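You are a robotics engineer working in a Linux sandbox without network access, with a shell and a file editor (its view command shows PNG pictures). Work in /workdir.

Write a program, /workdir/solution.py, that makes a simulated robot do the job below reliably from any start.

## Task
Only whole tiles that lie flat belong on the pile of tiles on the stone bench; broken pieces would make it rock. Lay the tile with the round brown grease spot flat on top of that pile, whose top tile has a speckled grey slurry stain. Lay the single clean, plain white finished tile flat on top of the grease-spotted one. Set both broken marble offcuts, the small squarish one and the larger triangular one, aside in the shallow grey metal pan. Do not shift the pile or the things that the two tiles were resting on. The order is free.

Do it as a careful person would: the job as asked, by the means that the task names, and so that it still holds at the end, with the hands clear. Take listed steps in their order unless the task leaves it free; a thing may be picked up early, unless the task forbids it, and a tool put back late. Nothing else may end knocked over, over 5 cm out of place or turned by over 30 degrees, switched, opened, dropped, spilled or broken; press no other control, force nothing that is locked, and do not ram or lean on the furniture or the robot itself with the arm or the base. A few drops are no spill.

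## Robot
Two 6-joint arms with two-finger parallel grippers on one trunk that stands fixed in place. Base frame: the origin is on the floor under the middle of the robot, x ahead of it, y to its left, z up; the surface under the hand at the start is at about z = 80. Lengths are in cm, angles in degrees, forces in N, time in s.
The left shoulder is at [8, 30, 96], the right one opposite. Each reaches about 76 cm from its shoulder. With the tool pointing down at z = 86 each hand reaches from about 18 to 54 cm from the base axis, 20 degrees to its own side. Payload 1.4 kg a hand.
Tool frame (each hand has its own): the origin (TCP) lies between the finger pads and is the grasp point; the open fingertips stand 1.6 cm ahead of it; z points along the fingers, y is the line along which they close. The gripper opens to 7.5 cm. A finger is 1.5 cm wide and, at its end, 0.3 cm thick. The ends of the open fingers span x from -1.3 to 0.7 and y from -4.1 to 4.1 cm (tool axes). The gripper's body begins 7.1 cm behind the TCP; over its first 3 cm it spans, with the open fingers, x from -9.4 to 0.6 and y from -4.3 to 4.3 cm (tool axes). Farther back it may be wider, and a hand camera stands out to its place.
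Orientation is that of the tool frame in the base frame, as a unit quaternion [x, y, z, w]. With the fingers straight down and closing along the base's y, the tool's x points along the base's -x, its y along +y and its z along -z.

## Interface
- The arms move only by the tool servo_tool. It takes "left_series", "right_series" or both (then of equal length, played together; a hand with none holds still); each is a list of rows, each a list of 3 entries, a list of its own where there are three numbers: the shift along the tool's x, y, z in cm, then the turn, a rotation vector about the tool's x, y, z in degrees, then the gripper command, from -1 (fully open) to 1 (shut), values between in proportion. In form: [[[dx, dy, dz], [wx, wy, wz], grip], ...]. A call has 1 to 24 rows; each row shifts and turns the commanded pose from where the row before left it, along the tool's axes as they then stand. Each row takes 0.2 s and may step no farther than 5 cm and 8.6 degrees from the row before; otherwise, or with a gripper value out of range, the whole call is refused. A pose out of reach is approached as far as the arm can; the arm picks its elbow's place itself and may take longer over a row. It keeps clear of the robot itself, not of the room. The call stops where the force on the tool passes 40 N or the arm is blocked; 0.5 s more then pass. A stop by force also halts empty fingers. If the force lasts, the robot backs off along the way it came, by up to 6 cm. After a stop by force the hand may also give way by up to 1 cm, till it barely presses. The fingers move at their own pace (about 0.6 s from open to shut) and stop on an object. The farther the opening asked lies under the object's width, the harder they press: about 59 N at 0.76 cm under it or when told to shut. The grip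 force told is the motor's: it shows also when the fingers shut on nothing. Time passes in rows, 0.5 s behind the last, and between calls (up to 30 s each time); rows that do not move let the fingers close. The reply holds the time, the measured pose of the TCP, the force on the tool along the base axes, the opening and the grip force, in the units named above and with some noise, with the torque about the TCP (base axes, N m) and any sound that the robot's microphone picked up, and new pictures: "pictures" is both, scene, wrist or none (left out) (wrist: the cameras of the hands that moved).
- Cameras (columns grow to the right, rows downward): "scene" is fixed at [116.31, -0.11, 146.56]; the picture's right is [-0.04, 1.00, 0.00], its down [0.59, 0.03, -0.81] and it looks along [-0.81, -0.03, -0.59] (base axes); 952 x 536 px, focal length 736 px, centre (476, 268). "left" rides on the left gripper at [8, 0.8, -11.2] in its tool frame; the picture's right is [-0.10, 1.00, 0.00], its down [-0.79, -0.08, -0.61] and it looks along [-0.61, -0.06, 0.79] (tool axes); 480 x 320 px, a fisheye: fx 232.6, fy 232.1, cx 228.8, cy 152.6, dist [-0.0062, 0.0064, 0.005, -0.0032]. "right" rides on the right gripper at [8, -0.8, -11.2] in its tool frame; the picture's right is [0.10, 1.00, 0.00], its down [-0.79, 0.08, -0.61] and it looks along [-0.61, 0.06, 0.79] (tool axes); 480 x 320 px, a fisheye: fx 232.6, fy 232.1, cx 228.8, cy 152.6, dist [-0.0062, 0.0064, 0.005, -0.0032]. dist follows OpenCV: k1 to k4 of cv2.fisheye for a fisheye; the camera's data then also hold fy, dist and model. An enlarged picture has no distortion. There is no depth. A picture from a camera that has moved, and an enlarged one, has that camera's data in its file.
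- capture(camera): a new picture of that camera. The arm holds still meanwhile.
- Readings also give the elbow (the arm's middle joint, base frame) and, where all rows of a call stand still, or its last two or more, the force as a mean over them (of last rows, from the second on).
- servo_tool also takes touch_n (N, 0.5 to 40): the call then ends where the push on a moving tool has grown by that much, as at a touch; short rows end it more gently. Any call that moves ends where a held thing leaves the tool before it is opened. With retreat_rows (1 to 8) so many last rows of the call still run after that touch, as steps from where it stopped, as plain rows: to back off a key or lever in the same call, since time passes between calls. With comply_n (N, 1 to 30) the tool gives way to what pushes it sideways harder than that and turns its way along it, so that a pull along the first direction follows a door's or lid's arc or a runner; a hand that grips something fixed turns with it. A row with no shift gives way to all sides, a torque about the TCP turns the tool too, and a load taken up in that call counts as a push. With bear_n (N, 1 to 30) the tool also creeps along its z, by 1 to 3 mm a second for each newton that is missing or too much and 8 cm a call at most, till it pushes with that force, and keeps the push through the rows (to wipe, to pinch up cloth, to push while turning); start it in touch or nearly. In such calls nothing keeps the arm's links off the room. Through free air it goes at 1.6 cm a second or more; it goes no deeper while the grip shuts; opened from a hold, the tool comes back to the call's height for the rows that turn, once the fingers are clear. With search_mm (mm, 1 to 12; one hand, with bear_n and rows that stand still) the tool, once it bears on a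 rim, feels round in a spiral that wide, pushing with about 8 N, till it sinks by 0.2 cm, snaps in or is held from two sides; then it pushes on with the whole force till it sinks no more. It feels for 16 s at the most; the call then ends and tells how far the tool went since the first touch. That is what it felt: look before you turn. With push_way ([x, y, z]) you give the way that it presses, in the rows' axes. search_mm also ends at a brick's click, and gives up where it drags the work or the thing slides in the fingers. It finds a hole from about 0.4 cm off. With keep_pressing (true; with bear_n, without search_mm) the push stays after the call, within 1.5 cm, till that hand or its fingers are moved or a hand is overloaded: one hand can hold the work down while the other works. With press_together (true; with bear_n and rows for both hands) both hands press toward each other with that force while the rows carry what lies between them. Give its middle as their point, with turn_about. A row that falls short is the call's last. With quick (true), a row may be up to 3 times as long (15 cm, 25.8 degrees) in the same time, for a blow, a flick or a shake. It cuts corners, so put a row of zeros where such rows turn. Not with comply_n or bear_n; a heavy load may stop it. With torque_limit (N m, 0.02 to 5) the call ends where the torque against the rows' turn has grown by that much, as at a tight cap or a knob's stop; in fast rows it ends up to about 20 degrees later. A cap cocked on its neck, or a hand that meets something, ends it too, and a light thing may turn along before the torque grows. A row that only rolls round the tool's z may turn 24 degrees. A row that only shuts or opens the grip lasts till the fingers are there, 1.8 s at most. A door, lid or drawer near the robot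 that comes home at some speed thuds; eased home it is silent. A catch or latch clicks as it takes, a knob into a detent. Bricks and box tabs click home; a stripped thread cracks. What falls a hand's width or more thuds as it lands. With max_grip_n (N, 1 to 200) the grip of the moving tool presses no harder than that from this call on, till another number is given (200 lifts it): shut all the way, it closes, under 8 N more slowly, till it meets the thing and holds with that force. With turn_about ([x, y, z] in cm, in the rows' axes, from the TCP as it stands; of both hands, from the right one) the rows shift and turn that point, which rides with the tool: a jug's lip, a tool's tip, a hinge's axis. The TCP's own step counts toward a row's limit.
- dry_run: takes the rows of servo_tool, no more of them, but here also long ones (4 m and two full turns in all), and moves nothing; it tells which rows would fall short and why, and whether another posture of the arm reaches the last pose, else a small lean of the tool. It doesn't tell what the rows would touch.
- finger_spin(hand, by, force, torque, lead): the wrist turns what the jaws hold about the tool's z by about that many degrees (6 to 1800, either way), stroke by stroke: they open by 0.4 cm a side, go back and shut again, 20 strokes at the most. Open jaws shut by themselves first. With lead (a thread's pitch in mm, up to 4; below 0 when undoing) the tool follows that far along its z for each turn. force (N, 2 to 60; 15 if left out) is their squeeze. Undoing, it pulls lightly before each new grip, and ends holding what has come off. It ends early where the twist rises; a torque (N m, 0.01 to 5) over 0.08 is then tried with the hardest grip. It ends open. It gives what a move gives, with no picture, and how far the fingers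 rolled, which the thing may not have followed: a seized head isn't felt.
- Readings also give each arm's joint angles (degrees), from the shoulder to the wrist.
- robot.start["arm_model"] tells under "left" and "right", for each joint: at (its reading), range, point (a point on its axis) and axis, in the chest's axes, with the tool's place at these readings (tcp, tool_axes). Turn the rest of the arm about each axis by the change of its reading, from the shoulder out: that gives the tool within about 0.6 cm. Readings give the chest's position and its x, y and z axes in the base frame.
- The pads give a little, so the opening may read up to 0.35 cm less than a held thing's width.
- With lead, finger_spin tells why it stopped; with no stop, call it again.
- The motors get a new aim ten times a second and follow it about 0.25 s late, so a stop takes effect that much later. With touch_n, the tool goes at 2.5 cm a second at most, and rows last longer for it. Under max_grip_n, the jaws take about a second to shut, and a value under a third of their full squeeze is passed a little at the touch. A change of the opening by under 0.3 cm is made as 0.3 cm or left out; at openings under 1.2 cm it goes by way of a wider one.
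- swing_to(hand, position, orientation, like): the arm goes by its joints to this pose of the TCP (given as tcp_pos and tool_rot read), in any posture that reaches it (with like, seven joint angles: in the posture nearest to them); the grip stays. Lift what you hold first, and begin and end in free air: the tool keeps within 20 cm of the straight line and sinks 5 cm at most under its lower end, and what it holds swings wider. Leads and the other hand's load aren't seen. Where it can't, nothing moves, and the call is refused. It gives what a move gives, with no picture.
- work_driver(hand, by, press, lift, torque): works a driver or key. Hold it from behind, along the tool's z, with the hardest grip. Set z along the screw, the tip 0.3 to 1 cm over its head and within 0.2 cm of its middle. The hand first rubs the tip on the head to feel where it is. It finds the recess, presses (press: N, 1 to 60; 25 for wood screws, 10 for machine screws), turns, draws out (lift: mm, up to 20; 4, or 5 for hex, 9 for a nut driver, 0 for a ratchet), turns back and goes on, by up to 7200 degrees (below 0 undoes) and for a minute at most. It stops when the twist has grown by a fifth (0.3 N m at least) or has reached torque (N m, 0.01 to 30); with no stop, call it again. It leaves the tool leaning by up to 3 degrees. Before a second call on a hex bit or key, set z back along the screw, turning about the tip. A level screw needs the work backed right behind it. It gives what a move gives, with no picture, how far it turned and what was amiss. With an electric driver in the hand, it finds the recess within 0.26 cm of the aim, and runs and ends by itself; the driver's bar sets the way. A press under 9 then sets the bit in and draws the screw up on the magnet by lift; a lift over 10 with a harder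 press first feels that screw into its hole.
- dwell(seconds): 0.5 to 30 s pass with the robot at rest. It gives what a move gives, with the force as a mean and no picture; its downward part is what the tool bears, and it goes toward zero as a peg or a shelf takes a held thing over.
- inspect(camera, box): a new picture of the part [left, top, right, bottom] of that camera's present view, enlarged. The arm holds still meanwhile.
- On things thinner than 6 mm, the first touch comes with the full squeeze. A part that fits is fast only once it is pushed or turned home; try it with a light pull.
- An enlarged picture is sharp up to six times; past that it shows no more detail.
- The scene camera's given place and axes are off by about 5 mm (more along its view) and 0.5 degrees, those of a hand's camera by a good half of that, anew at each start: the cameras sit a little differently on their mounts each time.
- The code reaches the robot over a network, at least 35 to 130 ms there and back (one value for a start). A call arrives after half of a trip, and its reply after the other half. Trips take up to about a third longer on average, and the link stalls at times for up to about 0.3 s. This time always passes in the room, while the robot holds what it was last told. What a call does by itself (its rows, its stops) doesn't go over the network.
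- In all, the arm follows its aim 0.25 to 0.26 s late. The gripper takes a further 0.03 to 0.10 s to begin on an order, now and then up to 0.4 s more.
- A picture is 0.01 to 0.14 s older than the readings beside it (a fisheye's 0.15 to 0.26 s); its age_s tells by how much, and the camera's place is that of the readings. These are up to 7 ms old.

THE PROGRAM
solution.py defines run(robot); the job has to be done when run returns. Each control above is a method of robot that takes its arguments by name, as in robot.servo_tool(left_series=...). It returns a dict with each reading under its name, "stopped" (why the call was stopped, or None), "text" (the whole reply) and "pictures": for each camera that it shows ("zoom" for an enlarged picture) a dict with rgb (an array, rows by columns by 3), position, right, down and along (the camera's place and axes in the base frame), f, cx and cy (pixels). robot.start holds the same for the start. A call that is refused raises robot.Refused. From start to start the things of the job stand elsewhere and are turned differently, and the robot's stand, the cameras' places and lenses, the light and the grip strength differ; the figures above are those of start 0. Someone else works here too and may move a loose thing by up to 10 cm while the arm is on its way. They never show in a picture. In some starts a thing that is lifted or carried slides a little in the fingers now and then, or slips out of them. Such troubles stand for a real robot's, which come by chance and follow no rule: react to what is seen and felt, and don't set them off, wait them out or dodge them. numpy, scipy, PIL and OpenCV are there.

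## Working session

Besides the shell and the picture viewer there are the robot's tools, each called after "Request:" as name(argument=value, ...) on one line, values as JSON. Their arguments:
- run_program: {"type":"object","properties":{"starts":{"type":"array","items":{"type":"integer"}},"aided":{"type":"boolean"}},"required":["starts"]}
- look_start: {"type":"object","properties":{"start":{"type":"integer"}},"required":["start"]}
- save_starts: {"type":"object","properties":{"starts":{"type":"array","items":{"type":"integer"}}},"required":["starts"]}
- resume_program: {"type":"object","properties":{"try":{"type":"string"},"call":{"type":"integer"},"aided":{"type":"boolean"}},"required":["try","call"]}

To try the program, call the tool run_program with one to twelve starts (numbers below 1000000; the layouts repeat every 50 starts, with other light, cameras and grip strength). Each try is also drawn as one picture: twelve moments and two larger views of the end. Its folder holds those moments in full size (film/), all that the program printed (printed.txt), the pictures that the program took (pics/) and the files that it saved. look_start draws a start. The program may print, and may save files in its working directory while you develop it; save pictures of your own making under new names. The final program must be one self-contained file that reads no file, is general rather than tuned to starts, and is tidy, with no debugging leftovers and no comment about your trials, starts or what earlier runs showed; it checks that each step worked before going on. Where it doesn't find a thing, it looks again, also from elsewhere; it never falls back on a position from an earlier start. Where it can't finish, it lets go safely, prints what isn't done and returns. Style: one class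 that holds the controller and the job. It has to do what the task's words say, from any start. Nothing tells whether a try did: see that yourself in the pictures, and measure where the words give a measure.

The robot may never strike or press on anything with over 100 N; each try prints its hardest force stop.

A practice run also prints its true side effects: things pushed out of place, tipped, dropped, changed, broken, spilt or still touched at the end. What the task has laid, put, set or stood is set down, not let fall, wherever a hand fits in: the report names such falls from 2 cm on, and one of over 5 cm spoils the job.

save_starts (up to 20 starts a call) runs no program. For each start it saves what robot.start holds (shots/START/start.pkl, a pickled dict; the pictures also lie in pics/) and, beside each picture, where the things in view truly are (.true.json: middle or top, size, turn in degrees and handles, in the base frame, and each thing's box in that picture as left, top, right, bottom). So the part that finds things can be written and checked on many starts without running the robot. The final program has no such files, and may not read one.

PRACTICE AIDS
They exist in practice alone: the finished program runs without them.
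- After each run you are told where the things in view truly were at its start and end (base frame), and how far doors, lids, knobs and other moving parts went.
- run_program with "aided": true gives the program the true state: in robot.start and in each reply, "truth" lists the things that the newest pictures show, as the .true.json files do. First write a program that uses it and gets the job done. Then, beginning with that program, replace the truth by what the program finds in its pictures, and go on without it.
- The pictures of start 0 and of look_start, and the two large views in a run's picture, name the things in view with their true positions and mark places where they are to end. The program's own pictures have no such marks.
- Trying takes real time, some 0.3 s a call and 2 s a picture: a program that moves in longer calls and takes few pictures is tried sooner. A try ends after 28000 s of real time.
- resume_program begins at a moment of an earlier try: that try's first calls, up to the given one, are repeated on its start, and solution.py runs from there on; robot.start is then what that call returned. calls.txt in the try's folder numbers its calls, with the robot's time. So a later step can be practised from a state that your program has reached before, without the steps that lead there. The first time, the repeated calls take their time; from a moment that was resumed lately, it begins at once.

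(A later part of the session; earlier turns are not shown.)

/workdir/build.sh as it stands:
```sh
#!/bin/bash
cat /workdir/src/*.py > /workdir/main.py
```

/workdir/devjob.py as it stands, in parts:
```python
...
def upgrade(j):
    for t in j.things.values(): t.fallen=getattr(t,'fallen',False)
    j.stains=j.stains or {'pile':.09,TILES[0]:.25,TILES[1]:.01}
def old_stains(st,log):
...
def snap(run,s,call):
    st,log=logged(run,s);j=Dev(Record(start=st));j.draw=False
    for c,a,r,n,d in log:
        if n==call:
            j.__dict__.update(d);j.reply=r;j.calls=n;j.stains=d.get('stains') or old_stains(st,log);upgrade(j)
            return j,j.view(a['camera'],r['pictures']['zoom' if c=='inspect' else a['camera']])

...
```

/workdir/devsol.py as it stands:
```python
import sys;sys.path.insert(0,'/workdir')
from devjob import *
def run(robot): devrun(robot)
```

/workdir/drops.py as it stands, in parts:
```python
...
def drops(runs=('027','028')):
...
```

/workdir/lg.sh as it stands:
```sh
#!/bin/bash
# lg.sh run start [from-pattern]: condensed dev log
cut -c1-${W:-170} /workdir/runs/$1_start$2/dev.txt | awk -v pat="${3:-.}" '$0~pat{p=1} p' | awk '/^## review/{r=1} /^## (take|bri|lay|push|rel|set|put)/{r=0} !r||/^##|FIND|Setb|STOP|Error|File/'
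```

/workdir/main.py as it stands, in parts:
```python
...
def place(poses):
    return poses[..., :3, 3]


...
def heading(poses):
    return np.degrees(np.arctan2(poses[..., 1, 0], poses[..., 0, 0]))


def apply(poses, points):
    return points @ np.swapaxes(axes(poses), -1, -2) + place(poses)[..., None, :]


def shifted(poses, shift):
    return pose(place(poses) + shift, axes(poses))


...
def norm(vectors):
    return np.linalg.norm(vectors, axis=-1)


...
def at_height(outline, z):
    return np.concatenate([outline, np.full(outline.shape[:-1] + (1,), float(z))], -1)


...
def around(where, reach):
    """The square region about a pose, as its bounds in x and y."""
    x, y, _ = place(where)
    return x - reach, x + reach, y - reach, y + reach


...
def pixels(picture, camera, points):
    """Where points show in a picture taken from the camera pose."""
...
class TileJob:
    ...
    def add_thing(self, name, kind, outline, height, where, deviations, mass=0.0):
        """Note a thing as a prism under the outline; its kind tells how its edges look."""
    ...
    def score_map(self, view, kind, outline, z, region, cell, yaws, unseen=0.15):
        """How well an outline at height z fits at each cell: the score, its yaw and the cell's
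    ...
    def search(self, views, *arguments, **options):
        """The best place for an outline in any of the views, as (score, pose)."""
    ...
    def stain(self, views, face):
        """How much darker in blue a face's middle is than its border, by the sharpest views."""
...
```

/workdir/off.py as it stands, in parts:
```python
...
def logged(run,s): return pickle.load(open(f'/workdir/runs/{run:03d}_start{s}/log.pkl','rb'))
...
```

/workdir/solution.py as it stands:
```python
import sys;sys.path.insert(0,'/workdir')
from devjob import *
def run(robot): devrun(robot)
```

```bash
cd /workdir && cat drops.py; cat > p6.py <<'E'
from drops import *
for k,(tag,name,was,j,views) in enumerate(drops()):
    if name!=TILES[0]: continue
    print(tag,j.stains,end=' ')
    upgrade(j)
    print('pile now %.3f'%j.stain(views,j.things['pile']),end=' ')
    t=Record(name=name,pose=shifted(j.things['pile'].pose,UP),outline=TILE,height=1,holder=None,fallen=False,kind='marble')
    j.things.pop(name,None)
    score, where = j.search(views, "marble", TILE, place(j.things['pile'].pose)[2] + SLAB, around(j.things['pile'].pose, 18), 0.4, range(0, 180, 4))
    tile = j.add_thing(name, "marble", TILE, SLAB, where, [0.8, 0.8, 0.3, 1, 1, 4], TILE_MASS)
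    print('as tile %.3f'%j.stain(views,tile),'score %.2f'%score,j.top,flush=True)
E
timeout 400 python p6.py
```

```text
from devjob import *
import glob
def drops(runs=('027','028')):
    for f in sorted(sum((glob.glob(f'/workdir/runs/{r}_*/drop.pkl') for r in runs),[])):
        st,out=pickle.load(open(f,'rb'))
        for name,was,vs,d,call in out:
            j=TileJob(Record(start=st));j.__dict__.update(copy.deepcopy(d));views=[]
            for src,pic,r in vs:
                j.reply={**j.reply,**r};views.append(j.view(src,pic))
            yield f.split('/')[-2],name,was,j,views
027_start0 {} pile now 0.213 as tile 0.164 score 0.92 pile
028_start1 {} pile now 0.222 as tile 0.146 score 0.93 pile
028_start16 {} pile now 0.224 as tile 0.214 score 0.88 pile
028_start22 {} pile now 0.199 as tile 0.174 score 0.84 pile
028_start3 {} pile now 0.225 as tile 0.196 score 0.92 pile
028_start30 {} pile now 0.220 as tile 0.165 score 0.91 pile
028_start33 {} pile now 0.231 as tile 0.215 score 0.94 pile
028_start4 {} pile now 0.227 as tile 0.193 score 0.91 pile
028_start6 {} pile now 0.240 as tile 0.172 score 0.89 pile
```

```bash
cd /workdir && cat > p7.py <<'E'
from devjob import *
for s in (151,152,153,155,158,159,161,164):
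    st,log=logged(39,s);print(s,{k[:4]:round(v,2) for k,v in log[-1][4]['stains'].items()});del st,log
E
timeout 200 python p7.py
```

```text
151 {'pile': np.float64(0.25), 'grea': np.float64(0.45), 'fini': np.float64(0.05)}
152 {'pile': np.float64(0.25), 'grea': np.float64(0.4), 'fini': np.float64(0.04)}
153 {'pile': np.float64(0.24), 'grea': np.float64(0.38), 'fini': np.float64(0.05)}
155 {'pile': np.float64(0.24), 'grea': np.float64(0.45), 'fini': np.float64(0.05)}
158 {'pile': np.float64(0.22), 'grea': np.float64(0.34), 'fini': np.float64(0.04)}
159 {'pile': np.float64(0.24), 'grea': np.float64(0.4), 'fini': np.float64(0.03)}
161 {'pile': np.float64(0.25), 'grea': np.float64(0.38), 'fini': np.float64(0.06)}
164 {'pile': np.float64(0.22), 'grea': np.float64(0.39), 'fini': np.float64(0.03)}
```

```bash
cd /workdir && sed -i "s/{'pile':.09,TILES\[0\]:.25,TILES\[1\]:.01}/{'pile':.24,TILES[0]:.4,TILES[1]:.04}/" devjob.py && (timeout 500 python tum5.py t 0 > t0.txt 2>&1 & timeout 500 python tum5.py t 1 > t1.txt 2>&1; wait); cat t0.txt | cut -c1-150
```

```text
start0grea tilt 40 40 True score 0.325 [-0.06 -0.17  0.2 ] 9s right cost 53 at [-7.4 -4.6 -0.5] dir [ 0.66  0.58 -0.48] 5s
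start1grea tilt 67 67 True score 0.225 [0.23 0.3  0.06] 8s left cost 51 at [-7.4  5.  -0.5] dir [ 0.85 -0.23 -0.47] 6s
start16grea tilt 41 38 True score 0.299 [-0.05 -0.23 -0.07] 8s right cost 30 at [-7.  -4.6 -0.5] dir [ 0.78  0.51 -0.37] 5s
start22grea tilt 61 62 True score 0.202 [-0.12  0.49  0.52] 8s left cost 77 at [-7.6  5.4 -0.5] dir [ 0.96 -0.15 -0.24] 5s
start3grea tilt 33 36 True score 0.326 [ 0.19 -0.08  0.27] 8s right cost 36 at [-6.4  0.8 -0.5] dir [ 0.82  0.47 -0.34] 5s
start30grea tilt 51 47 True score 0.199 [-0.19 -0.67 -0.28] 8s left cost 29 at [-6.2  4.  -0.5] dir [ 0.86 -0.35 -0.36] 5s
start33grea tilt 33 35 True score 0.290 [-0.07 -0.55 -0.31] 8s left cost 41 at [-6.8 -0.4 -0.5] dir [ 0.89  0.37 -0.28] 5s
start4grea tilt 33 36 True score 0.334 [-0.24 -0.4   0.24] 8s right cost 50 at [-7.2  1.2 -0.5] dir [ 0.84  0.42 -0.34] 5s
start6grea tilt 32 35 True score 0.292 [ 0.61 -0.74 -0.21] 8s right cost 70 at [-7.4  0.  -0.5] dir [ 0.78  0.52 -0.36] 5s
```

```bash
cd /workdir && ./build.sh && cp devsol.py solution.py && awk 'length>120' main.py | head; df -h /workdir | tail -1
```

```text
/dev/vda        252G  6.3G   75G   8% /
```

Request:
run_program(starts=[203], aided=true)

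```text
start 203: the program ran to its end; ended at 344 s after 284 calls; force stops 0; side effects: none; picture: runs/040_start203/film.png
truly, at the start (base frame, cm): grease-spotted tile middle [53.5, -15.2, 87.5], turned 90.0 degrees; slurry-stained tile middle [54.0, 5.0, 90.5], turned 90.0 degrees; finished tile middle [51.4, 27.5, 93.0], turned 90.0 degrees; marble offcut middle [38.2, 12.5, 80.5], turned -141.0 degrees; settling pan middle [35.4, -8.1, 81.1], turned 166.0 degrees; marble offcut middle [35.8, -33.5, 80.5], turned 49.0 degrees; drying rack middle [54.0, -20.0, 83.5], turned 90.0 degrees; spare polishing wheel middle [51.5, 27.9, 86.2], turned 90.0 degrees; batch card middle [63.0, -53.0, 80.1], turned -90.0 degrees; raw tile middle [54.0, 5.0, 88.5], turned 90.0 degrees; raw tile middle [54.0, 5.0, 89.5], turned 90.0 degrees; raw tile middle [54.0, 5.0, 87.5], turned 90.0 degrees; raw tile middle [54.0, 5.0, 84.5], turned 90.0 degrees; raw tile middle [54.0, 5.0, 83.5], turned 90.0 degrees; raw tile middle [54.0, 5.0, 82.5], turned 90.0 degrees; raw tile middle [54.0, 5.0, 81.5], turned 90.0 degrees
truly, at the end (base frame, cm): grease-spotted tile middle [53.7, 5.2, 91.4], turned 90.0 degrees; slurry-stained tile middle [54.2, 5.0, 90.4], turned 90.0 degrees; finished tile middle [53.1, 5.1, 92.4], turned 90.0 degrees; marble offcut middle [33.6, -4.3, 80.9], turned 116.0 degrees; settling pan middle [35.4, -8.1, 81.1], turned 166.0 degrees; marble offcut middle [35.2, -8.9, 80.9], turned 73.0 degrees; spare polishing wheel middle [51.5, 27.9, 86.3], turned 90.0 degrees; drying rack middle [54.0, -20.0, 83.5], turned 90.0 degrees; batch card middle [63.0, -53.0, 80.1], turned -90.0 degrees; rubber stamp middle [64.0, -64.0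, 83.9], turned -90.0 degrees; green belt button middle [63.0, 69.0, 88.2], slid to -0.0 (shut 0.0, open 0.5)
truly, parts that move: green belt button slides from 0 (shut) to 5 (open) mm: -0 at the start, -0 to -0 on the way, -0 at the end
   STOPPED 209 stopped in row 2 (left hand): the held thing left the tool; the commanded pose is now the measured one
Done.
END calls 284 t=344 cpu 58
```

```bash
cd /workdir && grep -E "FIND|Setb|^##|STOP" runs/040_start203/dev.txt | cut -c1-140; W=150 ./lg.sh 040 203 "take_tile 1[89]" | sed -n 18,50p
```

```text
FIND pan 32 9 True [ 0.6  -0.15  0.  ]/5.0
FIND triangular offcut 32 9 True [ 1.2 -1.1  0. ]/-1.0
FIND small offcut 32 9 True [0.4 0.3 0. ]/3.0
## bring 34 t=28 ['triangular offcut']
## take_offcut 34 t=28 ['triangular offcut']
FIND confirm pan 58 True [-0.   -0.35  0.  ]/0.5
## set_offcut_down 58 t=80 ['triangular offcut']
## bring 70 t=93 ['small offcut']
## take_offcut 70 t=93 ['small offcut']
FIND confirm pan 103 True [ 0.4  -0.15  0.  ]/0.5
## set_offcut_down 103 t=135 ['small offcut']
## bring 116 t=147 ['grease-spotted tile']
## take_tile 116 t=147 ['grease-spotted tile']
## lay_tile 137 t=182 ['grease-spotted tile']
## release_tile 155 t=198 ['grease-spotted tile', np.float64(91.74709009992607), np.float64(0.0)]
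## push_tile 170 t=214 ['grease-spotted tile']
## bring 185 t=230 ['finished tile']
## take_tile 185 t=230 ['finished tile']
   STOPPED 209 stopped in row 2 (left hand): the held thing left the tool; the commanded pose is now the measured one
## lay_tile 211 t=269 ['finished tile']
## release_tile 228 t=284 ['finished tile', np.float64(92.72570319707289), np.float64(0.0)]
## push_tile 243 t=300 ['finished tile']
## review 258 t=316 []
FIND pan 283 9 True [ 0.85 -0.4   0.  ]/-1.0
 grip left call 210 0.0 -> 0.99 60.3 moved [ 0.13 -0.1   0.59 -0.66 -1.27  0.  ] F [1.0, 0.2, -2.4]
 bear left call 211 1.0 moved [-0.02 -0.04  0.12 -0.03 -0.35 -0.2 ] F [-4.0, 1.7, -2.0] 59.7
## lay_tile 211 t=269 ['finished tile']
 reach left call 213 [45.75 23.7  97.91] miss [ 0.09 -0.03 -0.17  0.14  0.51  0.11] F [1.9, -0.5, -7.7] w 0.99
 obs 214 s  fini 0.99 [ 0.66 -0.09  0.  ]/0.2 tilt 7.7/8
 obs 215 l d0.0 wheel 1.00 [ 0.49 -0.02 -0.07]/-0.2
 obs 215 l d0.0 fini 0.88 [ 0.72 -0.21  0.12]/0.2 tilt 7.7/8
 reach left call 217 [44.39  1.57 97.69] miss [ 0.13 -0.03  0.04 -0.3  -0.26  0.27] F [-1.8, 3.3, -2.3] w 0.99
 obs 218 s  fini 0.99 [ 0.59 -0.2  -0.04]/-0.7
 obs 219 l d0.2 grea 0.65 [ 0.49 -0.13 -0.28]/0.2
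 obs 219 l d0.0 rack 0.94 [ 0.46 -0.64 -0.15]/-0.6
 obs 219 l d0.0 fini 0.89 [ 0.48 -0.21 -0.08]/-0.6
 obs 219 l d0.0 tria 1.00 [ 0.96 -0.52 -0.14]/-0.5
 obs 219 l d0.0 smal 1.00 [ 0.4   0.02 -0.13]/-0.4
 reach left call 222 [44.4   1.58 93.39] miss [-0.04 -0.06  0.09 -0.1  -0.1   0.12] F [1.6, -1.6, -3.9] w 0.99
 obs 223 s  fini 1.00 [ 0.5  -0.16 -0.11]/0.3
 obs 224 l d0.0 grea 0.12 [ 0.49 -0.13 -0.28]/0.2
 obs 224 l d0.0 rack 1.00 [ 0.46 -0.64 -0.15]/-0.6
 obs 224 l d0.0 fini 0.89 [ 0.53 -0.2  -0.08]/0.3
 obs 224 l d0.0 tria 1.00 [ 0.96 -0.52 -0.14]/-0.4
 obs 224 l d0.0 smal 0.93 [ 0.4   0.02 -0.13]/-0.3
 reach left call 228 [44.4   1.6  92.07] miss [ 0.01  0.    0.12 -0.1  -0.27 -0.2 ] F [1.9, -3.1, -4.9] w 0.99
## release_tile 228 t=284 ['finished tile', np.float64(92.72570319707289), np.float64(0.0)]
 bear left call 229 0.0 moved [ 0.   -0.02 -0.11  0.11  0.03 -0.04] F [-0.5, -1.1, 1.6] 60.3
 grip left call 230 1.6 -> 1.6 0.9 moved [-0.04  0.07 -0.23  0.05  0.55 -0.05] F [-1.0, -1.1, 1.7]
 reach left call 231 [44.41  1.61 92.19] miss [-0.04  0.07 -0.06  0.16 -0.04  0.01] F [0.0, -0.7, 0.5] w 1.57
 grip left call 232 2.258486469314468 -> 2.27 0.0 moved [ 0.    0.   -0.01 -0.   -0.    0.  ] F [-0.6, 0.0, 1.6]
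 reach left call 233 [44.41  1.61 92.19] miss [-0.05  0.08 -0.05  0.11 -0.1   0.07] F [-1.3, 1.0, 0.6] w 2.27
 grip left call 234 3.187975707547833 -> 3.17 0.2 moved [-0.01  0.02 -0.   -0.01 -0.    0.11] F [-1.0, 2.0, -0.2]
 reach left call 235 [44.41  1.61 92.19] miss [ 0.03  0.07 -0.24  0.04  0.33  0.02] F [0.3, -0.8, -0.8] w 3.17
 grip left call 236 4.5 -> 4.48 0.1 moved [ 0.02  0.01  0.02  0.   -0.    0.  ] F [-0.8, -0.2, -2.0]
 reach left call 237 [44.41  1.61 92.19] miss [-0.01 -0.12  0.08  0.22 -0.1  -0.04] F [-0.3, 0.1, -3.0] w 4.48
 reach left call 238 [42.9   1.54 92.25] miss [ 0.02  0.22 -0.23 -0.02 -0.07  0.07] F [1.9, -2.1, -4.9] w 4.48
```

```bash
cd /workdir && W=170 ./lg.sh 040 203 "take_tile 1[89]" | sed -n 9,19p; sed -n 204,211p runs/040_start203/calls.txt | cut -c1-200
```

```text
 obs 194 l d0.3 grea 0.98 [ 0.5  -0.14 -0.27]/0.2 | fini 0.91 [ 0.58 -0.02 -0.13]/-0.3
 obs 194 l d0.0 wheel 1.00 [ 0.5  -0.02  0.03]/-0.2
 reach left call 195 [42.74 23.9  94.5 ] miss [-0.19  0.14 -0.1  -0.07 -0.09 -0.03] F [-3.1, -0.2, 2.4] w 6.59
 reach left call 196 [44.23 23.9  94.43] miss [-0.03 -0.04  0.11 -0.19  0.    0.12] F [-3.0, 0.4, 0.8] w 6.59
 reach left call 199 [45.72 23.91 94.35] miss [ 0.05 -0.04  0.09 -0.09 -0.24  0.02] F [-2.1, 1.1, 3.3] w 6.59
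 obs 200 l d0.1 grea 0.98 [ 0.49 -0.13 -0.28]/0.2 | fini 0.91 [ 0.57 -0.02 -0.13]/-0.3
 obs 200 l d0.1 wheel 1.00 [ 0.49 -0.02  0.03]/-0.2
   STOPPED 209 stopped in row 2 (left hand): the held thing left the tool; the commanded pose is now the measured one
 grip left call 209 1.1 -> 1.15 4.6 moved [-0.08  0.06 -0.81  0.33  1.28  0.13] F [0.8, -0.2, 0.1]
 grip left call 210 0.0 -> 0.99 60.3 moved [ 0.13 -0.1   0.59 -0.66 -1.27  0.  ] F [1.0, 0.2, -2.4]
 bear left call 211 1.0 moved [-0.02 -0.04  0.12 -0.03 -0.35 -0.2 ] F [-4.0, 1.7, -2.0] 59.7
204 260.6 s servo_tool
205 261.8 s servo_tool
206 262.8 s servo_tool
207 263.8 s servo_tool
208 265.0 s servo_tool
209 266.1 s servo_tool
210 267.3 s servo_tool
211 268.9 s servo_tool
```

Request:
run_program(starts=[206,210,212,213,216,217,218,219], aided=true)

```text
start 206: the program ran to its end; ended at 448 s after 363 calls; force stops 0; side effects: none; picture: runs/041_start206/film.png
truly, at the start (base frame, cm): grease-spotted tile middle [58.5, -20.2, 87.5], turned 90.0 degrees; slurry-stained tile middle [59.0, 0.0, 90.5], turned 90.0 degrees; finished tile middle [56.4, 22.5, 93.0], turned 90.0 degrees; marble offcut middle [45.3, 0.7, 80.5], turned 107.0 degrees; settling pan middle [41.4, -15.4, 81.1], turned 170.0 degrees; marble offcut middle [40.3, -34.0, 80.5], turned -94.0 degrees; drying rack middle [59.0, -25.0, 83.5], turned 90.0 degrees; spare polishing wheel middle [56.5, 22.9, 86.2], turned 90.0 degrees; raw tile middle [59.0, 0.0, 88.5], turned 90.0 degrees; raw tile middle [59.0, 0.0, 89.5], turned 90.0 degrees; raw tile middle [59.0, 0.0, 87.5], turned 90.0 degrees; raw tile middle [59.0, 0.0, 84.5], turned 90.0 degrees; raw tile middle [59.0, 0.0, 83.5], turned 90.0 degrees; raw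 tile middle [59.0, 0.0, 82.5], turned 90.0 degrees; raw tile middle [59.0, 0.0, 81.5], turned 90.0 degrees; raw tile middle [59.0, 0.0, 80.5], turned 90.0 degrees
truly, at the end (base frame, cm): grease-spotted tile middle [58.8, 0.1, 91.4], turned 90.0 degrees; slurry-stained tile middle [59.2, 0.0, 90.4], turned 90.0 degrees; finished tile middle [58.5, 0.2, 92.4], turned 90.0 degrees; marble offcut middle [40.1, -18.8, 80.9], turned 149.0 degrees; settling pan middle [41.4, -15.4, 81.1], turned 170.0 degrees; marble offcut middle [42.9, -13.5, 80.9], turned -43.0 degrees; drying rack middle [59.0, -25.0, 83.5], turned 90.0 degrees; spare polishing wheel middle [56.5, 22.9, 86.3], turned 90.0 degrees; batch card middle [68.0, -58.0, 80.1], turned -90.0 degrees
truly, parts that move: green belt button slides from 0 (shut) to 5 (open) mm: -0 at the start, -0 to -0 on the way, -0 at the end; bench scale tare button slides from 0 (shut) to 2 (open) mm: -0 at the start, -0 to -0 on the way, -0 at the end
Setback: the fingers did not close on the triangular offcut
   STOPPED 101 stopped in row 5 (right hand): the held thing left the tool; the commanded pose is now the measured one
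Setback: the right hand was stopped: stopped in row 5 (right hand): the held thing left the tool; the commanded pose is now the measured one
   STOPPED 151 stopped in row 2 (right hand): the held thing left the tool; the commanded pose is now the measured one
Done.
END calls 363 t=448 cpu 95

start 210: the program ran to its end; ended at 445 s after 347 calls; force stops 0; side effects: none; picture: runs/041_start210/film.png
truly, at the start (base frame, cm): grease-spotted tile middle [58.5, -10.2, 87.5], turned 90.0 degrees; slurry-stained tile middle [59.0, 10.0, 90.5], turned 90.0 degrees; finished tile middle [56.4, 32.5, 93.0], turned 90.0 degrees; marble offcut middle [35.5, 11.8, 80.5], turned -115.0 degrees; settling pan middle [40.3, -3.1, 81.1], turned -6.0 degrees; marble offcut middle [51.1, -29.1, 80.5], turned 13.0 degrees; spare polishing wheel middle [56.5, 32.9, 86.2], turned 90.0 degrees; drying rack middle [59.0, -15.0, 83.5], turned 90.0 degrees; raw tile middle [59.0, 10.0, 88.5], turned 90.0 degrees; raw tile middle [59.0, 10.0, 89.5], turned 90.0 degrees; raw tile middle [59.0, 10.0, 87.5], turned 90.0 degrees; raw tile middle [59.0, 10.0, 84.5], turned 90.0 degrees; raw tile middle [59.0, 10.0, 83.5], turned 90.0 degrees; raw tile middle [59.0, 10.0, 82.5], turned 90.0 degrees; raw tile middle [59.0, 10.0, 81.5], turned 90.0 degrees; raw tile middle [60.5, 10.0, 86.5], turned 90.0 degrees
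truly, at the end (base frame, cm): grease-spotted tile middle [59.0, 9.8, 91.4], turned 90.0 degrees; slurry-stained tile middle [59.2, 10.0, 90.4], turned 90.0 degrees; finished tile middle [58.8, 10.0, 92.4], turned 90.0 degrees; marble offcut middle [38.5, -0.2, 80.9], turned -165.0 degrees; settling pan middle [40.3, -3.1, 81.1], turned -6.0 degrees; marble offcut middle [41.4, -4.9, 80.9], turned -36.0 degrees; spare polishing wheel middle [56.5, 32.9, 86.3], turned 90.0 degrees
truly, parts that move: bench scale tare button slides from 0 (shut) to 2 (open) mm: -0 at the start, -0 to -0 on the way, -0 at the end
Setback: the fingers did not close on the triangular offcut
   STOPPED 199 stopped in row 2 (left hand): the held thing left the tool; the commanded pose is now the measured one
Done.
END calls 347 t=445 cpu 85

start 212: the program ran to its end; ended at 453 s after 341 calls; force stops 0; side effects: none; picture: runs/041_start212/film.png
truly, at the start (base frame, cm): grease-spotted tile middle [53.5, -15.2, 87.5], turned 90.0 degrees; slurry-stained tile middle [54.0, 5.0, 90.5], turned 90.0 degrees; finished tile middle [51.4, 27.5, 93.0], turned 90.0 degrees; marble offcut middle [41.9, 4.7, 80.5], turned -68.0 degrees; settling pan middle [37.0, -9.0, 81.1], turned 180.0 degrees; marble offcut middle [32.0, -23.9, 80.5], turned -86.0 degrees; drying rack middle [54.0, -20.0, 83.5], turned 90.0 degrees; spare polishing wheel middle [51.5, 27.9, 86.2], turned 90.0 degrees; batch card middle [63.0, -53.0, 80.1], turned -90.0 degrees; raw tile middle [54.0, 5.0, 88.5], turned 90.0 degrees; raw tile middle [54.0, 5.0, 89.5], turned 90.0 degrees; raw tile middle [54.0, 5.0, 87.5], turned 90.0 degrees; raw tile middle [54.0, 5.0, 84.5], turned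 90.0 degrees; raw tile middle [54.0, 5.0, 83.5], turned 90.0 degrees; raw tile middle [54.0, 5.0, 82.5], turned 90.0 degrees; raw tile middle [54.0, 5.0, 81.5], turned 90.0 degrees
truly, at the end (base frame, cm): grease-spotted tile middle [53.6, 5.0, 91.4], turned 90.0 degrees; slurry-stained tile middle [54.2, 5.0, 90.4], turned 90.0 degrees; finished tile middle [53.3, 5.0, 92.4], turned 90.0 degrees; marble offcut middle [35.1, -13.4, 80.9], turned -6.0 degrees; settling pan middle [37.0, -9.0, 81.1], turned 180.0 degrees; marble offcut middle [38.2, -8.0, 80.9], turned -38.0 degrees; spare polishing wheel middle [51.5, 27.9, 86.3], turned 90.0 degrees; drying rack middle [54.0, -20.0, 83.5], turned 90.0 degrees; batch card middle [63.0, -53.0, 80.1], turned -90.0 degrees; rubber stamp middle [64.0, -64.0, 83.9], turned -90.0 degrees
truly, parts that move: green belt button slides from 0 (shut) to 5 (open) mm: -0 at the start, -0 to -0 on the way, -0 at the end
   STOPPED 96 stopped in row 1 (left hand): the held thing left the tool; the commanded pose is now the measured one
Setback: the left hand was stopped: stopped in row 1 (left hand): the held thing left the tool; the commanded pose is now the measured one
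   STOPPED 141 stopped in row 2 (right hand): the held thing left the tool; the commanded pose is now the measured one
Done.
END calls 341 t=453 cpu 100

start 213: the program ran to its end; ended at 328 s after 270 calls; force stops 0; side effects: none; picture: runs/041_start213/film.png
truly, at the start (base frame, cm): grease-spotted tile middle [53.5, -15.2, 87.5], turned 90.0 degrees; slurry-stained tile middle [54.0, 5.0, 90.5], turned 90.0 degrees; finished tile middle [51.4, 27.5, 93.0], turned 90.0 degrees; marble offcut middle [38.9, 4.4, 80.5], turned -103.0 degrees; settling pan middle [37.0, -9.0, 81.1], turned 180.0 degrees; marble offcut middle [36.6, -32.0, 80.5], turned 48.0 degrees; drying rack middle [54.0, -20.0, 83.5], turned 90.0 degrees; spare polishing wheel middle [51.5, 27.9, 86.2], turned 90.0 degrees; batch card middle [63.0, -53.0, 80.1], turned -90.0 degrees; raw tile middle [54.0, 5.0, 89.5], turned 90.0 degrees; raw tile middle [54.0, 5.0, 88.5], turned 90.0 degrees; raw tile middle [54.0, 5.0, 87.5], turned 90.0 degrees; raw tile middle [54.0, 5.0, 84.5], turned 90.0 degrees; raw tile middle [54.0, 5.0, 83.5], turned 90.0 degrees; raw tile middle [54.0, 5.0, 82.5], turned 90.0 degrees; raw tile middle [54.0, 5.0, 81.5], turned 90.0 degrees
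truly, at the end (base frame, cm): grease-spotted tile middle [53.7, 5.2, 91.4], turned 90.0 degrees; slurry-stained tile middle [54.2, 5.0, 90.4], turned 90.0 degrees; finished tile middle [53.5, 5.1, 92.4], turned 90.0 degrees; marble offcut middle [35.5, -5.0, 80.9], turned -73.0 degrees; settling pan middle [37.0, -9.0, 81.1], turned -180.0 degrees; marble offcut middle [36.9, -9.4, 80.9], turned 83.0 degrees; spare polishing wheel middle [51.5, 27.9, 86.3], turned 90.0 degrees; drying rack middle [54.0, -20.0, 83.5], turned 90.0 degrees; batch card middle [63.0, -53.0, 80.1], turned -90.0 degrees; green belt button middle [63.0, 69.0, 88.2], slid to -0.0 (shut 0.0, open 0.5); rubber stamp middle [64.0, -64.0, 83.9], turned -90.0 degrees
truly, parts that move: green belt button slides from 0 (shut) to 5 (open) mm: -0 at the start, -0 to -0 on the way, -0 at the end
   STOPPED 200 stopped in row 2 (left hand): the held thing left the tool; the commanded pose is now the measured one
Done.
END calls 270 t=328 cpu 73

start 216: the program ran to its end; ended at 318 s after 265 calls; force stops 0; side effects: none; picture: runs/041_start216/film.png
truly, at the start (base frame, cm): grease-spotted tile middle [63.5, -20.2, 87.5], turned 90.0 degrees; slurry-stained tile middle [64.0, 0.0, 90.5], turned 90.0 degrees; finished tile middle [61.4, 22.5, 93.0], turned 90.0 degrees; marble offcut middle [45.1, 5.1, 80.5], turned 123.0 degrees; settling pan middle [47.0, -14.0, 81.1], turned 180.0 degrees; marble offcut middle [47.0, -31.7, 80.5], turned 128.0 degrees; spare polishing wheel middle [61.5, 22.9, 86.2], turned 90.0 degrees; drying rack middle [64.0, -25.0, 83.5], turned 90.0 degrees; raw tile middle [64.0, 0.0, 88.5], turned 90.0 degrees; raw tile middle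 [64.0, 0.0, 89.5], turned 90.0 degrees; raw tile middle [64.0, 0.0, 87.5], turned 90.0 degrees; raw tile middle [64.0, 0.0, 84.5], turned 90.0 degrees; raw tile middle [64.0, 0.0, 83.5], turned 90.0 degrees; raw tile middle [64.0, 0.0, 82.5], turned 90.0 degrees; raw tile middle [64.0, 0.0, 81.5], turned 90.0 degrees; raw tile middle [64.0, 0.0, 80.5], turned 90.0 degrees
truly, at the end (base frame, cm): grease-spotted tile middle [63.9, 0.0, 91.4], turned 90.0 degrees; slurry-stained tile middle [64.2, 0.0, 90.4], turned 90.0 degrees; finished tile middle [63.6, -0.1, 92.4], turned 89.0 degrees; marble offcut middle [43.2, -10.5, 80.9], turned 87.0 degrees; settling pan middle [47.0, -14.0, 81.1], turned -180.0 degrees; marble offcut middle [46.8, -14.5, 80.9], turned 91.0 degrees; spare polishing wheel middle [61.5, 22.9, 86.3], turned 90.0 degrees; drying rack middle [64.0, -25.0, 83.5], turned 90.0 degrees
Done.
END calls 265 t=318 cpu 71

start 217: the program ran to its end; ended at 360 s after 281 calls; force stops 0; side effects: none; picture: runs/041_start217/film.png
truly, at the start (base frame, cm): grease-spotted tile middle [58.5, -10.2, 87.5], turned 90.0 degrees; slurry-stained tile middle [59.0, 10.0, 90.5], turned 90.0 degrees; finished tile middle [56.4, 32.5, 93.0], turned 90.0 degrees; marble offcut middle [43.7, 12.2, 80.5], turned -77.0 degrees; settling pan middle [40.7, -0.4, 81.1], turned -80.0 degrees; marble offcut middle [43.5, -33.9, 80.5], turned -175.0 degrees; drying rack middle [59.0, -15.0, 83.5], turned 90.0 degrees; spare polishing wheel middle [56.5, 32.9, 86.2], turned 90.0 degrees; raw tile middle [59.0, 10.0, 88.5], turned 90.0 degrees; raw tile middle [59.0, 10.0, 89.5], turned 90.0 degrees; raw tile middle [59.0, 10.0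, 87.5], turned 90.0 degrees; batch card middle [68.0, -48.0, 80.1], turned -90.0 degrees; raw tile middle [59.0, 10.0, 84.5], turned 90.0 degrees; raw tile middle [59.0, 10.0, 83.5], turned 90.0 degrees; raw tile middle [59.0, 10.0, 82.5], turned 90.0 degrees; raw tile middle [59.0, 10.0, 81.5], turned 90.0 degrees
truly, at the end (base frame, cm): grease-spotted tile middle [58.9, 10.2, 91.4], turned 89.0 degrees; slurry-stained tile middle [59.1, 10.0, 90.4], turned 90.0 degrees; finished tile middle [58.7, 10.6, 92.4], turned 90.0 degrees; marble offcut middle [36.3, 0.6, 80.9], turned -31.0 degrees; settling pan middle [40.7, -0.4, 81.1], turned -80.0 degrees; marble offcut middle [42.4, -1.3, 80.9], turned -116.0 degrees; spare polishing wheel middle [56.5, 32.9, 86.3], turned 90.0 degrees; batch card middle [68.0, -48.0, 80.1], turned -90.0 degrees; drying rack middle [59.0, -15.0, 83.5], turned 90.0 degrees
truly, parts that move: bench scale tare button slides from 0 (shut) to 2 (open) mm: -0 at the start, -0 to -0 on the way, -0 at the end
Done.
END calls 281 t=360 cpu 71

start 218: the program ran to its end; ended at 360 s after 298 calls; force stops 0; side effects: none; picture: runs/041_start218/film.png
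truly, at the start (base frame, cm): grease-spotted tile middle [58.5, -20.2, 87.5], turned 90.0 degrees; slurry-stained tile middle [59.0, 0.0, 90.5], turned 90.0 degrees; finished tile middle [56.4, 22.5, 93.0], turned 90.0 degrees; marble offcut middle [51.5, 10.2, 80.5], turned 69.0 degrees; settling pan middle [41.0, -11.1, 81.1], turned -10.0 degrees; marble offcut middle [44.2, -38.4, 80.5], turned -177.0 degrees; drying rack middle [59.0, -25.0, 83.5], turned 90.0 degrees; spare polishing wheel middle [56.5, 22.9, 86.2], turned 90.0 degrees; raw tile middle [59.0, 0.0, 88.5], turned 90.0 degrees; raw tile middle [59.0, 0.0, 89.5], turned 90.0 degrees; raw tile middle [59.0, 0.0, 87.5], turned 90.0 degrees; raw tile middle [59.0, 0.0, 84.5], turned 90.0 degrees; raw tile middle [59.0, 0.0, 83.5], turned 90.0 degrees; raw tile middle [59.0, 0.0, 82.5], turned 90.0 degrees; raw tile middle [59.0, 0.0, 81.5], turned 90.0 degrees; raw tile middle [59.0, 0.0, 80.5], turned 90.0 degrees
truly, at the end (base frame, cm): grease-spotted tile middle [59.2, 0.0, 91.4], turned 90.0 degrees; slurry-stained tile middle [59.2, 0.0, 90.4], turned 90.0 degrees; finished tile middle [58.8, -0.4, 92.4], turned 90.0 degrees; marble offcut middle [42.4, -6.8, 80.9], turned 8.0 degrees; settling pan middle [41.0, -11.1, 81.1], turned -10.0 degrees; marble offcut middle [39.1, -12.8, 80.9], turned 135.0 degrees; spare polishing wheel middle [56.5, 22.9, 86.3], turned 90.0 degrees; drying rack middle [59.0, -25.0, 83.5], turned 90.0 degrees; green belt button middle [68.0, 64.0, 88.2], slid to -0.0 (shut 0.0, open 0.5)
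truly, parts that move: green belt button slides from 0 (shut) to 5 (open) mm: -0 at the start, -0 to -0 on the way, -0 at the end
Setback: no way to take the small offcut to the pan
Done.
END calls 298 t=360 cpu 78

start 219: the program ran to its end; ended at 437 s after 368 calls; force stops 0; side effects: none; picture: runs/041_start219/film.png
truly, at the start (base frame, cm): grease-spotted tile middle [58.5, -10.2, 87.5], turned 90.0 degrees; slurry-stained tile middle [59.0, 10.0, 90.5], turned 90.0 degrees; finished tile middle [56.4, 32.5, 93.0], turned 90.0 degrees; marble offcut middle [38.6, 23.5, 80.5], turned 28.0 degrees; settling pan middle [40.1, 8.4, 81.1], turned 89.0 degrees; marble offcut middle [38.9, -25.0, 80.5], turned 90.0 degrees; drying rack middle [59.0, -15.0, 83.5], turned 90.0 degrees; spare polishing wheel middle [56.5, 32.9, 86.2], turned 90.0 degrees; batch card middle [68.0, -48.0, 80.1], turned -90.0 degrees; raw tile middle [59.0, 10.0, 88.5], turned 90.0 degrees; raw tile middle [59.0, 10.0, 89.5], turned 90.0 degrees; raw tile middle [59.0, 10.0, 87.5], turned 90.0 degrees; raw tile middle [59.0, 10.0, 84.5], turned 90.0 degrees; raw tile middle [59.0, 10.0, 83.5], turned 90.0 degrees; raw tile middle [59.0, 10.0, 82.5], turned 90.0 degrees; raw tile middle [59.0, 10.0, 81.5], turned 90.0 degrees
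truly, at the end (base frame, cm): grease-spotted tile middle [58.6, 9.8, 91.5], turned 90.0 degrees; slurry-stained tile middle [59.2, 10.0, 90.5], turned 90.0 degrees; finished tile middle [57.9, 9.9, 92.5], turned 90.0 degrees; marble offcut middle [36.7, 9.9, 80.9], turned 57.0 degrees; settling pan middle [40.1, 8.4, 81.1], turned 88.0 degrees; marble offcut middle [41.5, 7.1, 80.9], turned 115.0 degrees; spare polishing wheel middle [56.5, 32.9, 86.3], turned 90.0 degrees; batch card middle [68.0, -48.0, 80.1], turned -90.0 degrees; rubber stamp middle [69.0, -59.0, 83.9], turned -90.0 degrees
Setback: the pan is not where it was
Setback: the pan is not where it was
Done.
END calls 368 t=437 cpu 80
```

```bash
cd /workdir && for s in 206 210; do echo "== $s"; W=165 ./lg.sh 041 $s "take_offcut 3" | grep -v -E "rack|wheel" | awk '/Setback/{n++} {print} n>=2{exit} /## set_off/{exit}' | cut -c1-165 | grep -v -E "obs .*(pile|grea|fini)" | tail -42; done
```

```text
== 206
## take_offcut 34 t=27 ['triangular offcut']
 reach right call 36 [ 39.94 -35.39  91.25] miss [ 0.08  0.   -0.07 -0.21 -0.03  0.14] F [6.3, -0.5, 0.0] w 7.5
 obs 37 r d0.2 tria 1.00 [-0.88 -1.02  0.04]/-0.7
 obs 37 r d0.0 smal 0.31 [0.3 0.1 0. ]/1.0
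 reach right call 39 [ 40.26 -34.83  86.17] miss [-0.03 -0.06 -0.05  0.11  0.25 -0.07] F [-4.7, 1.1, -1.6] w 7.5
 obs 40 r d0.0 tria 1.00 [-1.75 -0.08  0.04]/-2.6
 reach right call 43 [ 40.28 -34.9   84.17] miss [-0.16  0.04 -0.08 -0.25  0.34  0.09] F [-0.3, -1.0, -1.7] w 7.5
 obs 44 r d0.0 tria 0.00 [-6.67  5.89  0.03]/-2.6
 reach right call 46 [ 40.26 -34.93  82.16] miss [ 0.06  0.07  0.04  0.06 -0.28  0.24] F [-0.9, -0.7, 2.3] w 7.5
 obs 47 r d0.0 tria 0.02 [-6.7   5.87  0.04]/-2.6
 reach right call 49 [ 40.24 -34.95  82.17] miss [-0.01  0.06 -0.07  0.04  0.03  0.15] F [2.3, -1.5, -0.4] w 7.5
 reach right call 50 [ 40.24 -34.95  81.62] miss [-0.01 -0.02  0.15  0.03 -0.28 -0.04] F [0.2, 0.5, 1.7] w 7.5
 grip right call 54 4.889999999506061 -> 4.9 0.0 moved [-0.22 -0.03 -0.32  0.11  0.58 -0.19] F [2.0, -0.2, 1.2]
 grip right call 55 0.0 -> 0.0 34.4 moved [-0.01 -0.01 -0.01  0.   -0.   -0.  ] F [0.1, 0.8, 1.2]
Setback: the fingers did not close on the triangular offcut
 grip right call 57 2.0 -> 1.99 0.1 moved [ 0.    0.01  0.    0.16 -0.01 -0.  ] F [1.0, 0.3, 0.2]
## review 58 t=88 []
FIND pan 82 8 True [-0.65 -0.85  0.  ]/-2.0
FIND triangular offcut 82 8 True [-1.1  0.2  0. ]/2.0
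## bring 82 t=114 ['small offcut']
## take_offcut 82 t=114 ['small offcut']
 reach right call 84 [41.29 -1.66 89.34] miss [-0.02 -0.    0.06  0.13  0.03  0.27] F [0.2, -0.7, 1.4] w 6.23
 obs 85 r d0.2 smal 0.91 [ 0.23 -0.44 -0.36]/-0.5
 reach right call 87 [44.88 -0.09 85.73] miss [ 0.01  0.1   0.03 -0.17 -0.05  0.24] F [-5.0, -3.6, 0.1] w 6.23
 obs 88 r d0.2 smal 1.00 [ 0.23 -0.44 -0.36]/-0.6
 reach right call 90 [44.87 -0.09 83.73] miss [ 0.02  0.03 -0.07 -0.04 -0.15  0.15] F [0.2, 0.8, 1.9] w 6.23
 obs 91 r d0.0 smal 0.81 [ 0.23 -0.44 -0.36]/-0.5
 reach right call 92 [44.87 -0.08 81.73] miss [-0.04 -0.06  0.05  0.    0.05 -0.26] F [-1.8, -1.1, 1.3] w 6.23
 obs 93 r d0.1 smal 0.81 [ 0.23 -0.44 -0.36]/-0.5
 reach right call 94 [44.87 -0.08 81.73] miss [-0.03 -0.01 -0.04  0.13  0.05  0.23] F [-0.8, 0.8, 1.8] w 6.23
 reach right call 95 [44.87 -0.08 81.18] miss [ 0.01  0.03  0.24 -0.01 -0.2   0.04] F [-1.0, -0.3, 4.3] w 6.23
 grip right call 99 3.6349009947066144 -> 3.65 0.5 moved [ 0.08 -0.    0.01  0.2  -0.07 -0.18] F [-0.3, -1.4, 3.1]
 grip right call 100 0.0 -> 3.5 51.2 moved [ 0.01  0.03 -0.    0.09 -0.09 -0.22] F [1.9, 0.2, 2.5]
   STOPPED 101 stopped in row 5 (right hand): the held thing left the tool; the commanded pose is now the measured one
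Setback: the right hand was stopped: stopped in row 5 (right hand): the held thing left the tool; the commanded pose is now the measured one
== 210
## take_offcut 34 t=29 ['triangular offcut']
 reach right call 36 [ 46.49 -30.7   90.18] miss [ 0.07  0.09 -0.05  0.01 -0.24  0.29] F [5.0, -1.3, 1.0] w 7.49
 obs 37 r d0.1 tria 1.00 [-0.49 -1.49 -0.04]/-0.7
 reach right call 39 [ 49.19 -30.06  86.05] miss [ 0.04  0.01 -0.02  0.06 -0.03  0.05] F [-4.4, -0.6, 0.4] w 7.49
 obs 40 r d0.2 tria 0.98 [-0.39 -1.43 -0.09]/-0.6
 reach right call 41 [ 49.29 -30.01  84.  ] miss [ 0.01 -0.02  0.07 -0.09 -0.48 -0.07] F [0.0, -1.0, 1.6] w 7.49
 obs 42 r d0.1 tria 0.70 [-0.36 -1.4  -0.12]/-0.6
 reach right call 43 [ 49.32 -29.98  81.97] miss [-0.01  0.11 -0.01 -0.01  0.05 -0.07] F [-0.3, -2.0, 1.3] w 7.49
 obs 44 r d0.0 tria 0.36 [-0.35 -1.39 -0.13]/-0.6
 reach right call 45 [ 49.33 -29.97  81.96] miss [-0.   -0.07 -0.02 -0.02  0.05 -0.05] F [-4.6, 0.9, 2.2] w 7.49
 reach right call 46 [ 49.33 -29.97  81.41] miss [ 0.11  0.1   0.14 -0.05 -0.08  0.07] F [0.6, -1.4, 1.8] w 7.49
 grip right call 50 4.889999999506061 -> 4.9 0.1 moved [-0.1  -0.03 -0.17 -0.24  0.23 -0.08] F [-1.2, -0.8, 2.2]
 grip right call 51 0.0 -> 0.0 42.9 moved [-0.09  0.1  -0.04  0.59  0.28  0.32] F [-1.8, -0.1, 1.7]
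Setback: the fingers did not close on the triangular offcut
 grip right call 53 2.0 -> 1.98 0.0 moved [ 0.06  0.14  0.02  0.25 -0.33  0.08] F [-0.1, 0.1, 2.9]
## review 54 t=86 []
FIND pan 78 8 True [-0.55 -0.4   0.  ]/0.0
FIND triangular offcut 78 8 True [-0.7 -0.8  0. ]/-3.0
## bring 78 t=112 ['small offcut']
## take_offcut 78 t=112 ['small offcut']
 reach left call 80 [35.15 10.81 90.96] miss [-0.11  0.07 -0.01  0.44  0.48  0.14] F [-5.1, 1.9, -1.2] w 5.5
 obs 81 l d0.1 smal 1.00 [ 0.02  0.21 -0.29]/-1.0
 reach left call 83 [35.57 11.67 85.84] miss [ 0.08  0.03 -0.09  0.28 -0.19 -0.35] F [0.1, -0.3, 0.6] w 5.5
 obs 84 l d0.1 smal 1.00 [ 0.02  0.21 -0.29]/-1.0
 reach left call 85 [35.57 11.66 83.84] miss [-0.02  0.02  0.04 -0.19 -0.02  0.05] F [0.1, 0.5, 2.0] w 5.5
 obs 86 l d0.1 smal 0.97 [ 0.02  0.2  -0.29]/-1.1
 reach left call 87 [35.57 11.65 81.84] miss [ 0.06  0.03  0.05  0.01 -0.1   0.03] F [0.0, 0.5, 1.9] w 5.5
 obs 88 l d0.1 smal 0.93 [ 0.02  0.19 -0.3 ]/-1.1
 reach left call 90 [35.57 11.64 81.83] miss [ 0.23 -0.13  0.07 -0.24 -0.12 -0.13] F [0.1, -0.3, -1.3] w 5.5
 reach left call 91 [35.57 11.64 81.28] miss [ 0.13 -0.04  0.4  -0.07 -0.41  0.01] F [3.2, -2.0, 5.0] w 5.5
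 grip left call 95 2.8499999992234333 -> 2.91 5.0 moved [-0.22  0.08  0.02  0.09  0.47  0.14] F [1.7, 0.1, 5.6]
 grip left call 96 0.0 -> 2.56 55.7 moved [-0.15  0.05 -0.01  0.01  0.   -0.1 ] F [-1.2, 1.5, 5.7]
 reach left call 98 [35.32 11.73 86.  ] miss [-0.03 -0.03 -0.02 -0.03 -0.02  0.1 ] F [0.3, 0.5, -3.6] w 2.56
 obs 99 l d0.0 smal 0.48 [-0.04  0.25 -0.3 ]/0.1
 reach left call 101 [38.25 -0.39 86.3 ] miss [ 0.1  -0.04 -0.07 -0.32 -0.05 -0.2 ] F [2.9, -3.0, -0.1] w 2.56
 obs 102 l d0.0 smal 0.94 [ 0.13  0.32 -0.54]/0.6 tilt 2.5/0
 obs 102 l d0.0 tria 0.53 [-0.7 -0.8  0. ]/-3.0
FIND confirm pan 103 True [-0.35 -0.    0.  ]/0.0
## set_offcut_down 103 t=152 ['small offcut']
```

```bash
cd /workdir && echo "== 212"; grep -B14 -A2 "STOPPED 96" runs/041_start212/dev.txt | cut -c1-165 | grep -v -E "rack|wheel|pile"; echo "== 219"; grep -E "FIND|Setb|^##|STOP" runs/041_start219/dev.txt | cut -c1-140
```

```text
== 212
 obs 80 l d0.1 tria 0.96 [-0.17 -0.75 -0.14]/0.1
 obs 80 l d0.0 smal 1.00 [ 0.27 -0.22 -0.13]/-0.4
 reach left call 82 [41.49  5.07 83.84] miss [ 0.08  0.04 -0.07 -0.18  0.1   0.05] F [3.2, -2.3, -1.7] w 4.49
 obs 83 l d0.0 grea 0.60 [ 0.61 -0.05 -0.14]/0.2
 obs 83 l d0.1 tria 0.91 [-0.15 -0.73 -0.14]/0.2
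 obs 83 l d0.0 smal 0.91 [ 0.28 -0.23 -0.12]/-0.3
 reach left call 87 [41.5   5.07 81.85] miss [-0.27  0.06 -0.19  0.37  0.59 -0.14] F [-2.7, 1.8, -0.2] w 4.49
 obs 88 l d0.1 grea 0.60 [ 0.62 -0.06 -0.14]/0.2
 obs 88 l d0.0 tria 0.42 [-0.16 -0.71 -0.14]/0.2
 obs 88 l d0.1 smal 0.69 [ 0.27 -0.22 -0.12]/-0.4
 reach left call 90 [41.48  5.08 81.84] miss [ 0.1  -0.03  0.05 -0.41 -0.47  0.32] F [0.6, -0.4, 2.0] w 4.49
 reach left call 91 [41.48  5.08 81.29] miss [-0.08  0.01  0.04 -0.13  0.13  0.02] F [-3.3, 1.9, 1.9] w 4.49
 grip left call 93 2.8851520550412917 -> 2.89 0.1 moved [ 0.   -0.03  0.01  0.1  -0.05  0.04] F [-2.6, 2.2, 1.6]
 grip left call 94 0.0 -> 2.26 52.0 moved [ 0.   -0.   -0.01  0.04 -0.02 -0.09] F [-3.4, 2.7, 2.2]
   STOPPED 96 stopped in row 1 (left hand): the held thing left the tool; the commanded pose is now the measured one
Setback: the left hand was stopped: stopped in row 1 (left hand): the held thing left the tool; the commanded pose is now the measured one
 grip left call 98 2.0 -> 1.99 0.0 moved [ 0.   -0.01  0.    0.02  0.05 -0.07] F [0.2, 0.1, 0.7]
== 219
FIND pan 32 9 True [-0.1  0.6  0. ]/1.0
FIND triangular offcut 32 9 True [ 1.5 -0.2  0. ]/-0.0
FIND small offcut 32 9 True [ 0.8 -0.1  0. ]/2.0
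## bring 34 t=28 ['triangular offcut']
## take_offcut 34 t=28 ['triangular offcut']
FIND confirm pan 61 False [-0.1  0.6  0. ]/1.0
FIND pan 68 3 False False
Setback: the pan is not where it was
## bring 69 t=99 ['triangular offcut']
FIND confirm pan 75 False [-0.1  0.6  0. ]/1.0
FIND pan 82 3 False False
Setback: the pan is not where it was
## put_back 83 t=110 ['triangular offcut']
## set_offcut_down 83 t=110 ['triangular offcut']
## review 95 t=123 []
FIND pan 122 9 True [0.15 0.6  0.  ]/1.0
## bring 122 t=153 ['small offcut']
## take_offcut 122 t=153 ['small offcut']
FIND confirm pan 151 True [-0.05  0.    0.  ]/-0.5
## set_offcut_down 151 t=187 ['small offcut']
## bring 163 t=198 ['grease-spotted tile']
## take_tile 163 t=198 ['grease-spotted tile']
## lay_tile 183 t=231 ['grease-spotted tile']
## release_tile 200 t=245 ['grease-spotted tile', np.float64(91.61519953843525), np.float64(0.0)]
## push_tile 215 t=262 ['grease-spotted tile']
## bring 232 t=284 ['finished tile']
## take_tile 232 t=284 ['finished tile']
## lay_tile 253 t=314 ['finished tile']
## release_tile 269 t=328 ['finished tile', np.float64(92.62534751448041), np.float64(0.0)]
## push_tile 284 t=344 ['finished tile']
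## bring 298 t=359 ['triangular offcut']
## take_offcut 298 t=359 ['triangular offcut']
FIND confirm pan 328 True [ 0.15 -0.4   0.  ]/-0.5
## set_offcut_down 328 t=390 ['triangular offcut']
## review 340 t=402 []
FIND pan 367 9 True [0.15 0.6  0.  ]/2.0
```

```bash
cd /workdir && timeout 100 python - <<'E'
import cv2,numpy as np
a=[cv2.resize(cv2.imread(f'runs/041_start210/o00{n}_right.jpg'),(720,480)) for n in (42,44)]
from devjob import *
b=[]
for call in (61,75):
    j,v=snap(41,219,call);pan=j.things['pan']
    score, where = j.search([v], "rim", PAN, BENCH + PAN_HEIGHT, around(pan.pose, 13), 0.2, heading(pan.pose) + np.arange(-6, 7, 1.5), unseen=0.5)
    s2,w2=j.search([v], "rim", PAN, BENCH + PAN_HEIGHT, around(pan.pose, 13), 0.2, heading(pan.pose) + np.arange(-6, 7, 1.5), unseen=0.5)
    sc,yw,pl=j.score_map(v, "rim", PAN, BENCH + PAN_HEIGHT, around(pan.pose, 13), 0.2, heading(pan.pose) + np.arange(-6, 7, 1.5), unseen=0.5)
    print(call,score,place(where),heading(where),'known',place(pan.pose),heading(pan.pose),'near',sc[norm(pl-place(pan.pose))<2].max())
    im=cv2.resize(v.picture['rgb'][...,::-1].copy(),None,fx=1.5,fy=1.5)
    for w,c in((pan.pose,(0,255,0)),(where,(0,0,255))):
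        pts=np.concatenate([np.linspace(a_,b_,12) for a_,b_ in zip(PAN,np.roll(PAN,-1,0))])
        for p in pixels(v.picture,v.camera,apply(w,at_height(pts,0))): cv2.circle(im,tuple(int(x) for x in p*1.5),1,c,-1)
    b.append(im)
cv2.imwrite('p1.png',np.vstack([np.hstack(a),np.hstack(b)]))
E
```

```text
61 0.59115666 [49.6  8.8 82.2] 4.5 known [40.   9.  82.2] 0.0 near 0.5604185
75 0.61886144 [40.2  8.4 82.2] 0.0 known [40.   9.  82.2] 0.0 near 0.61886144
```

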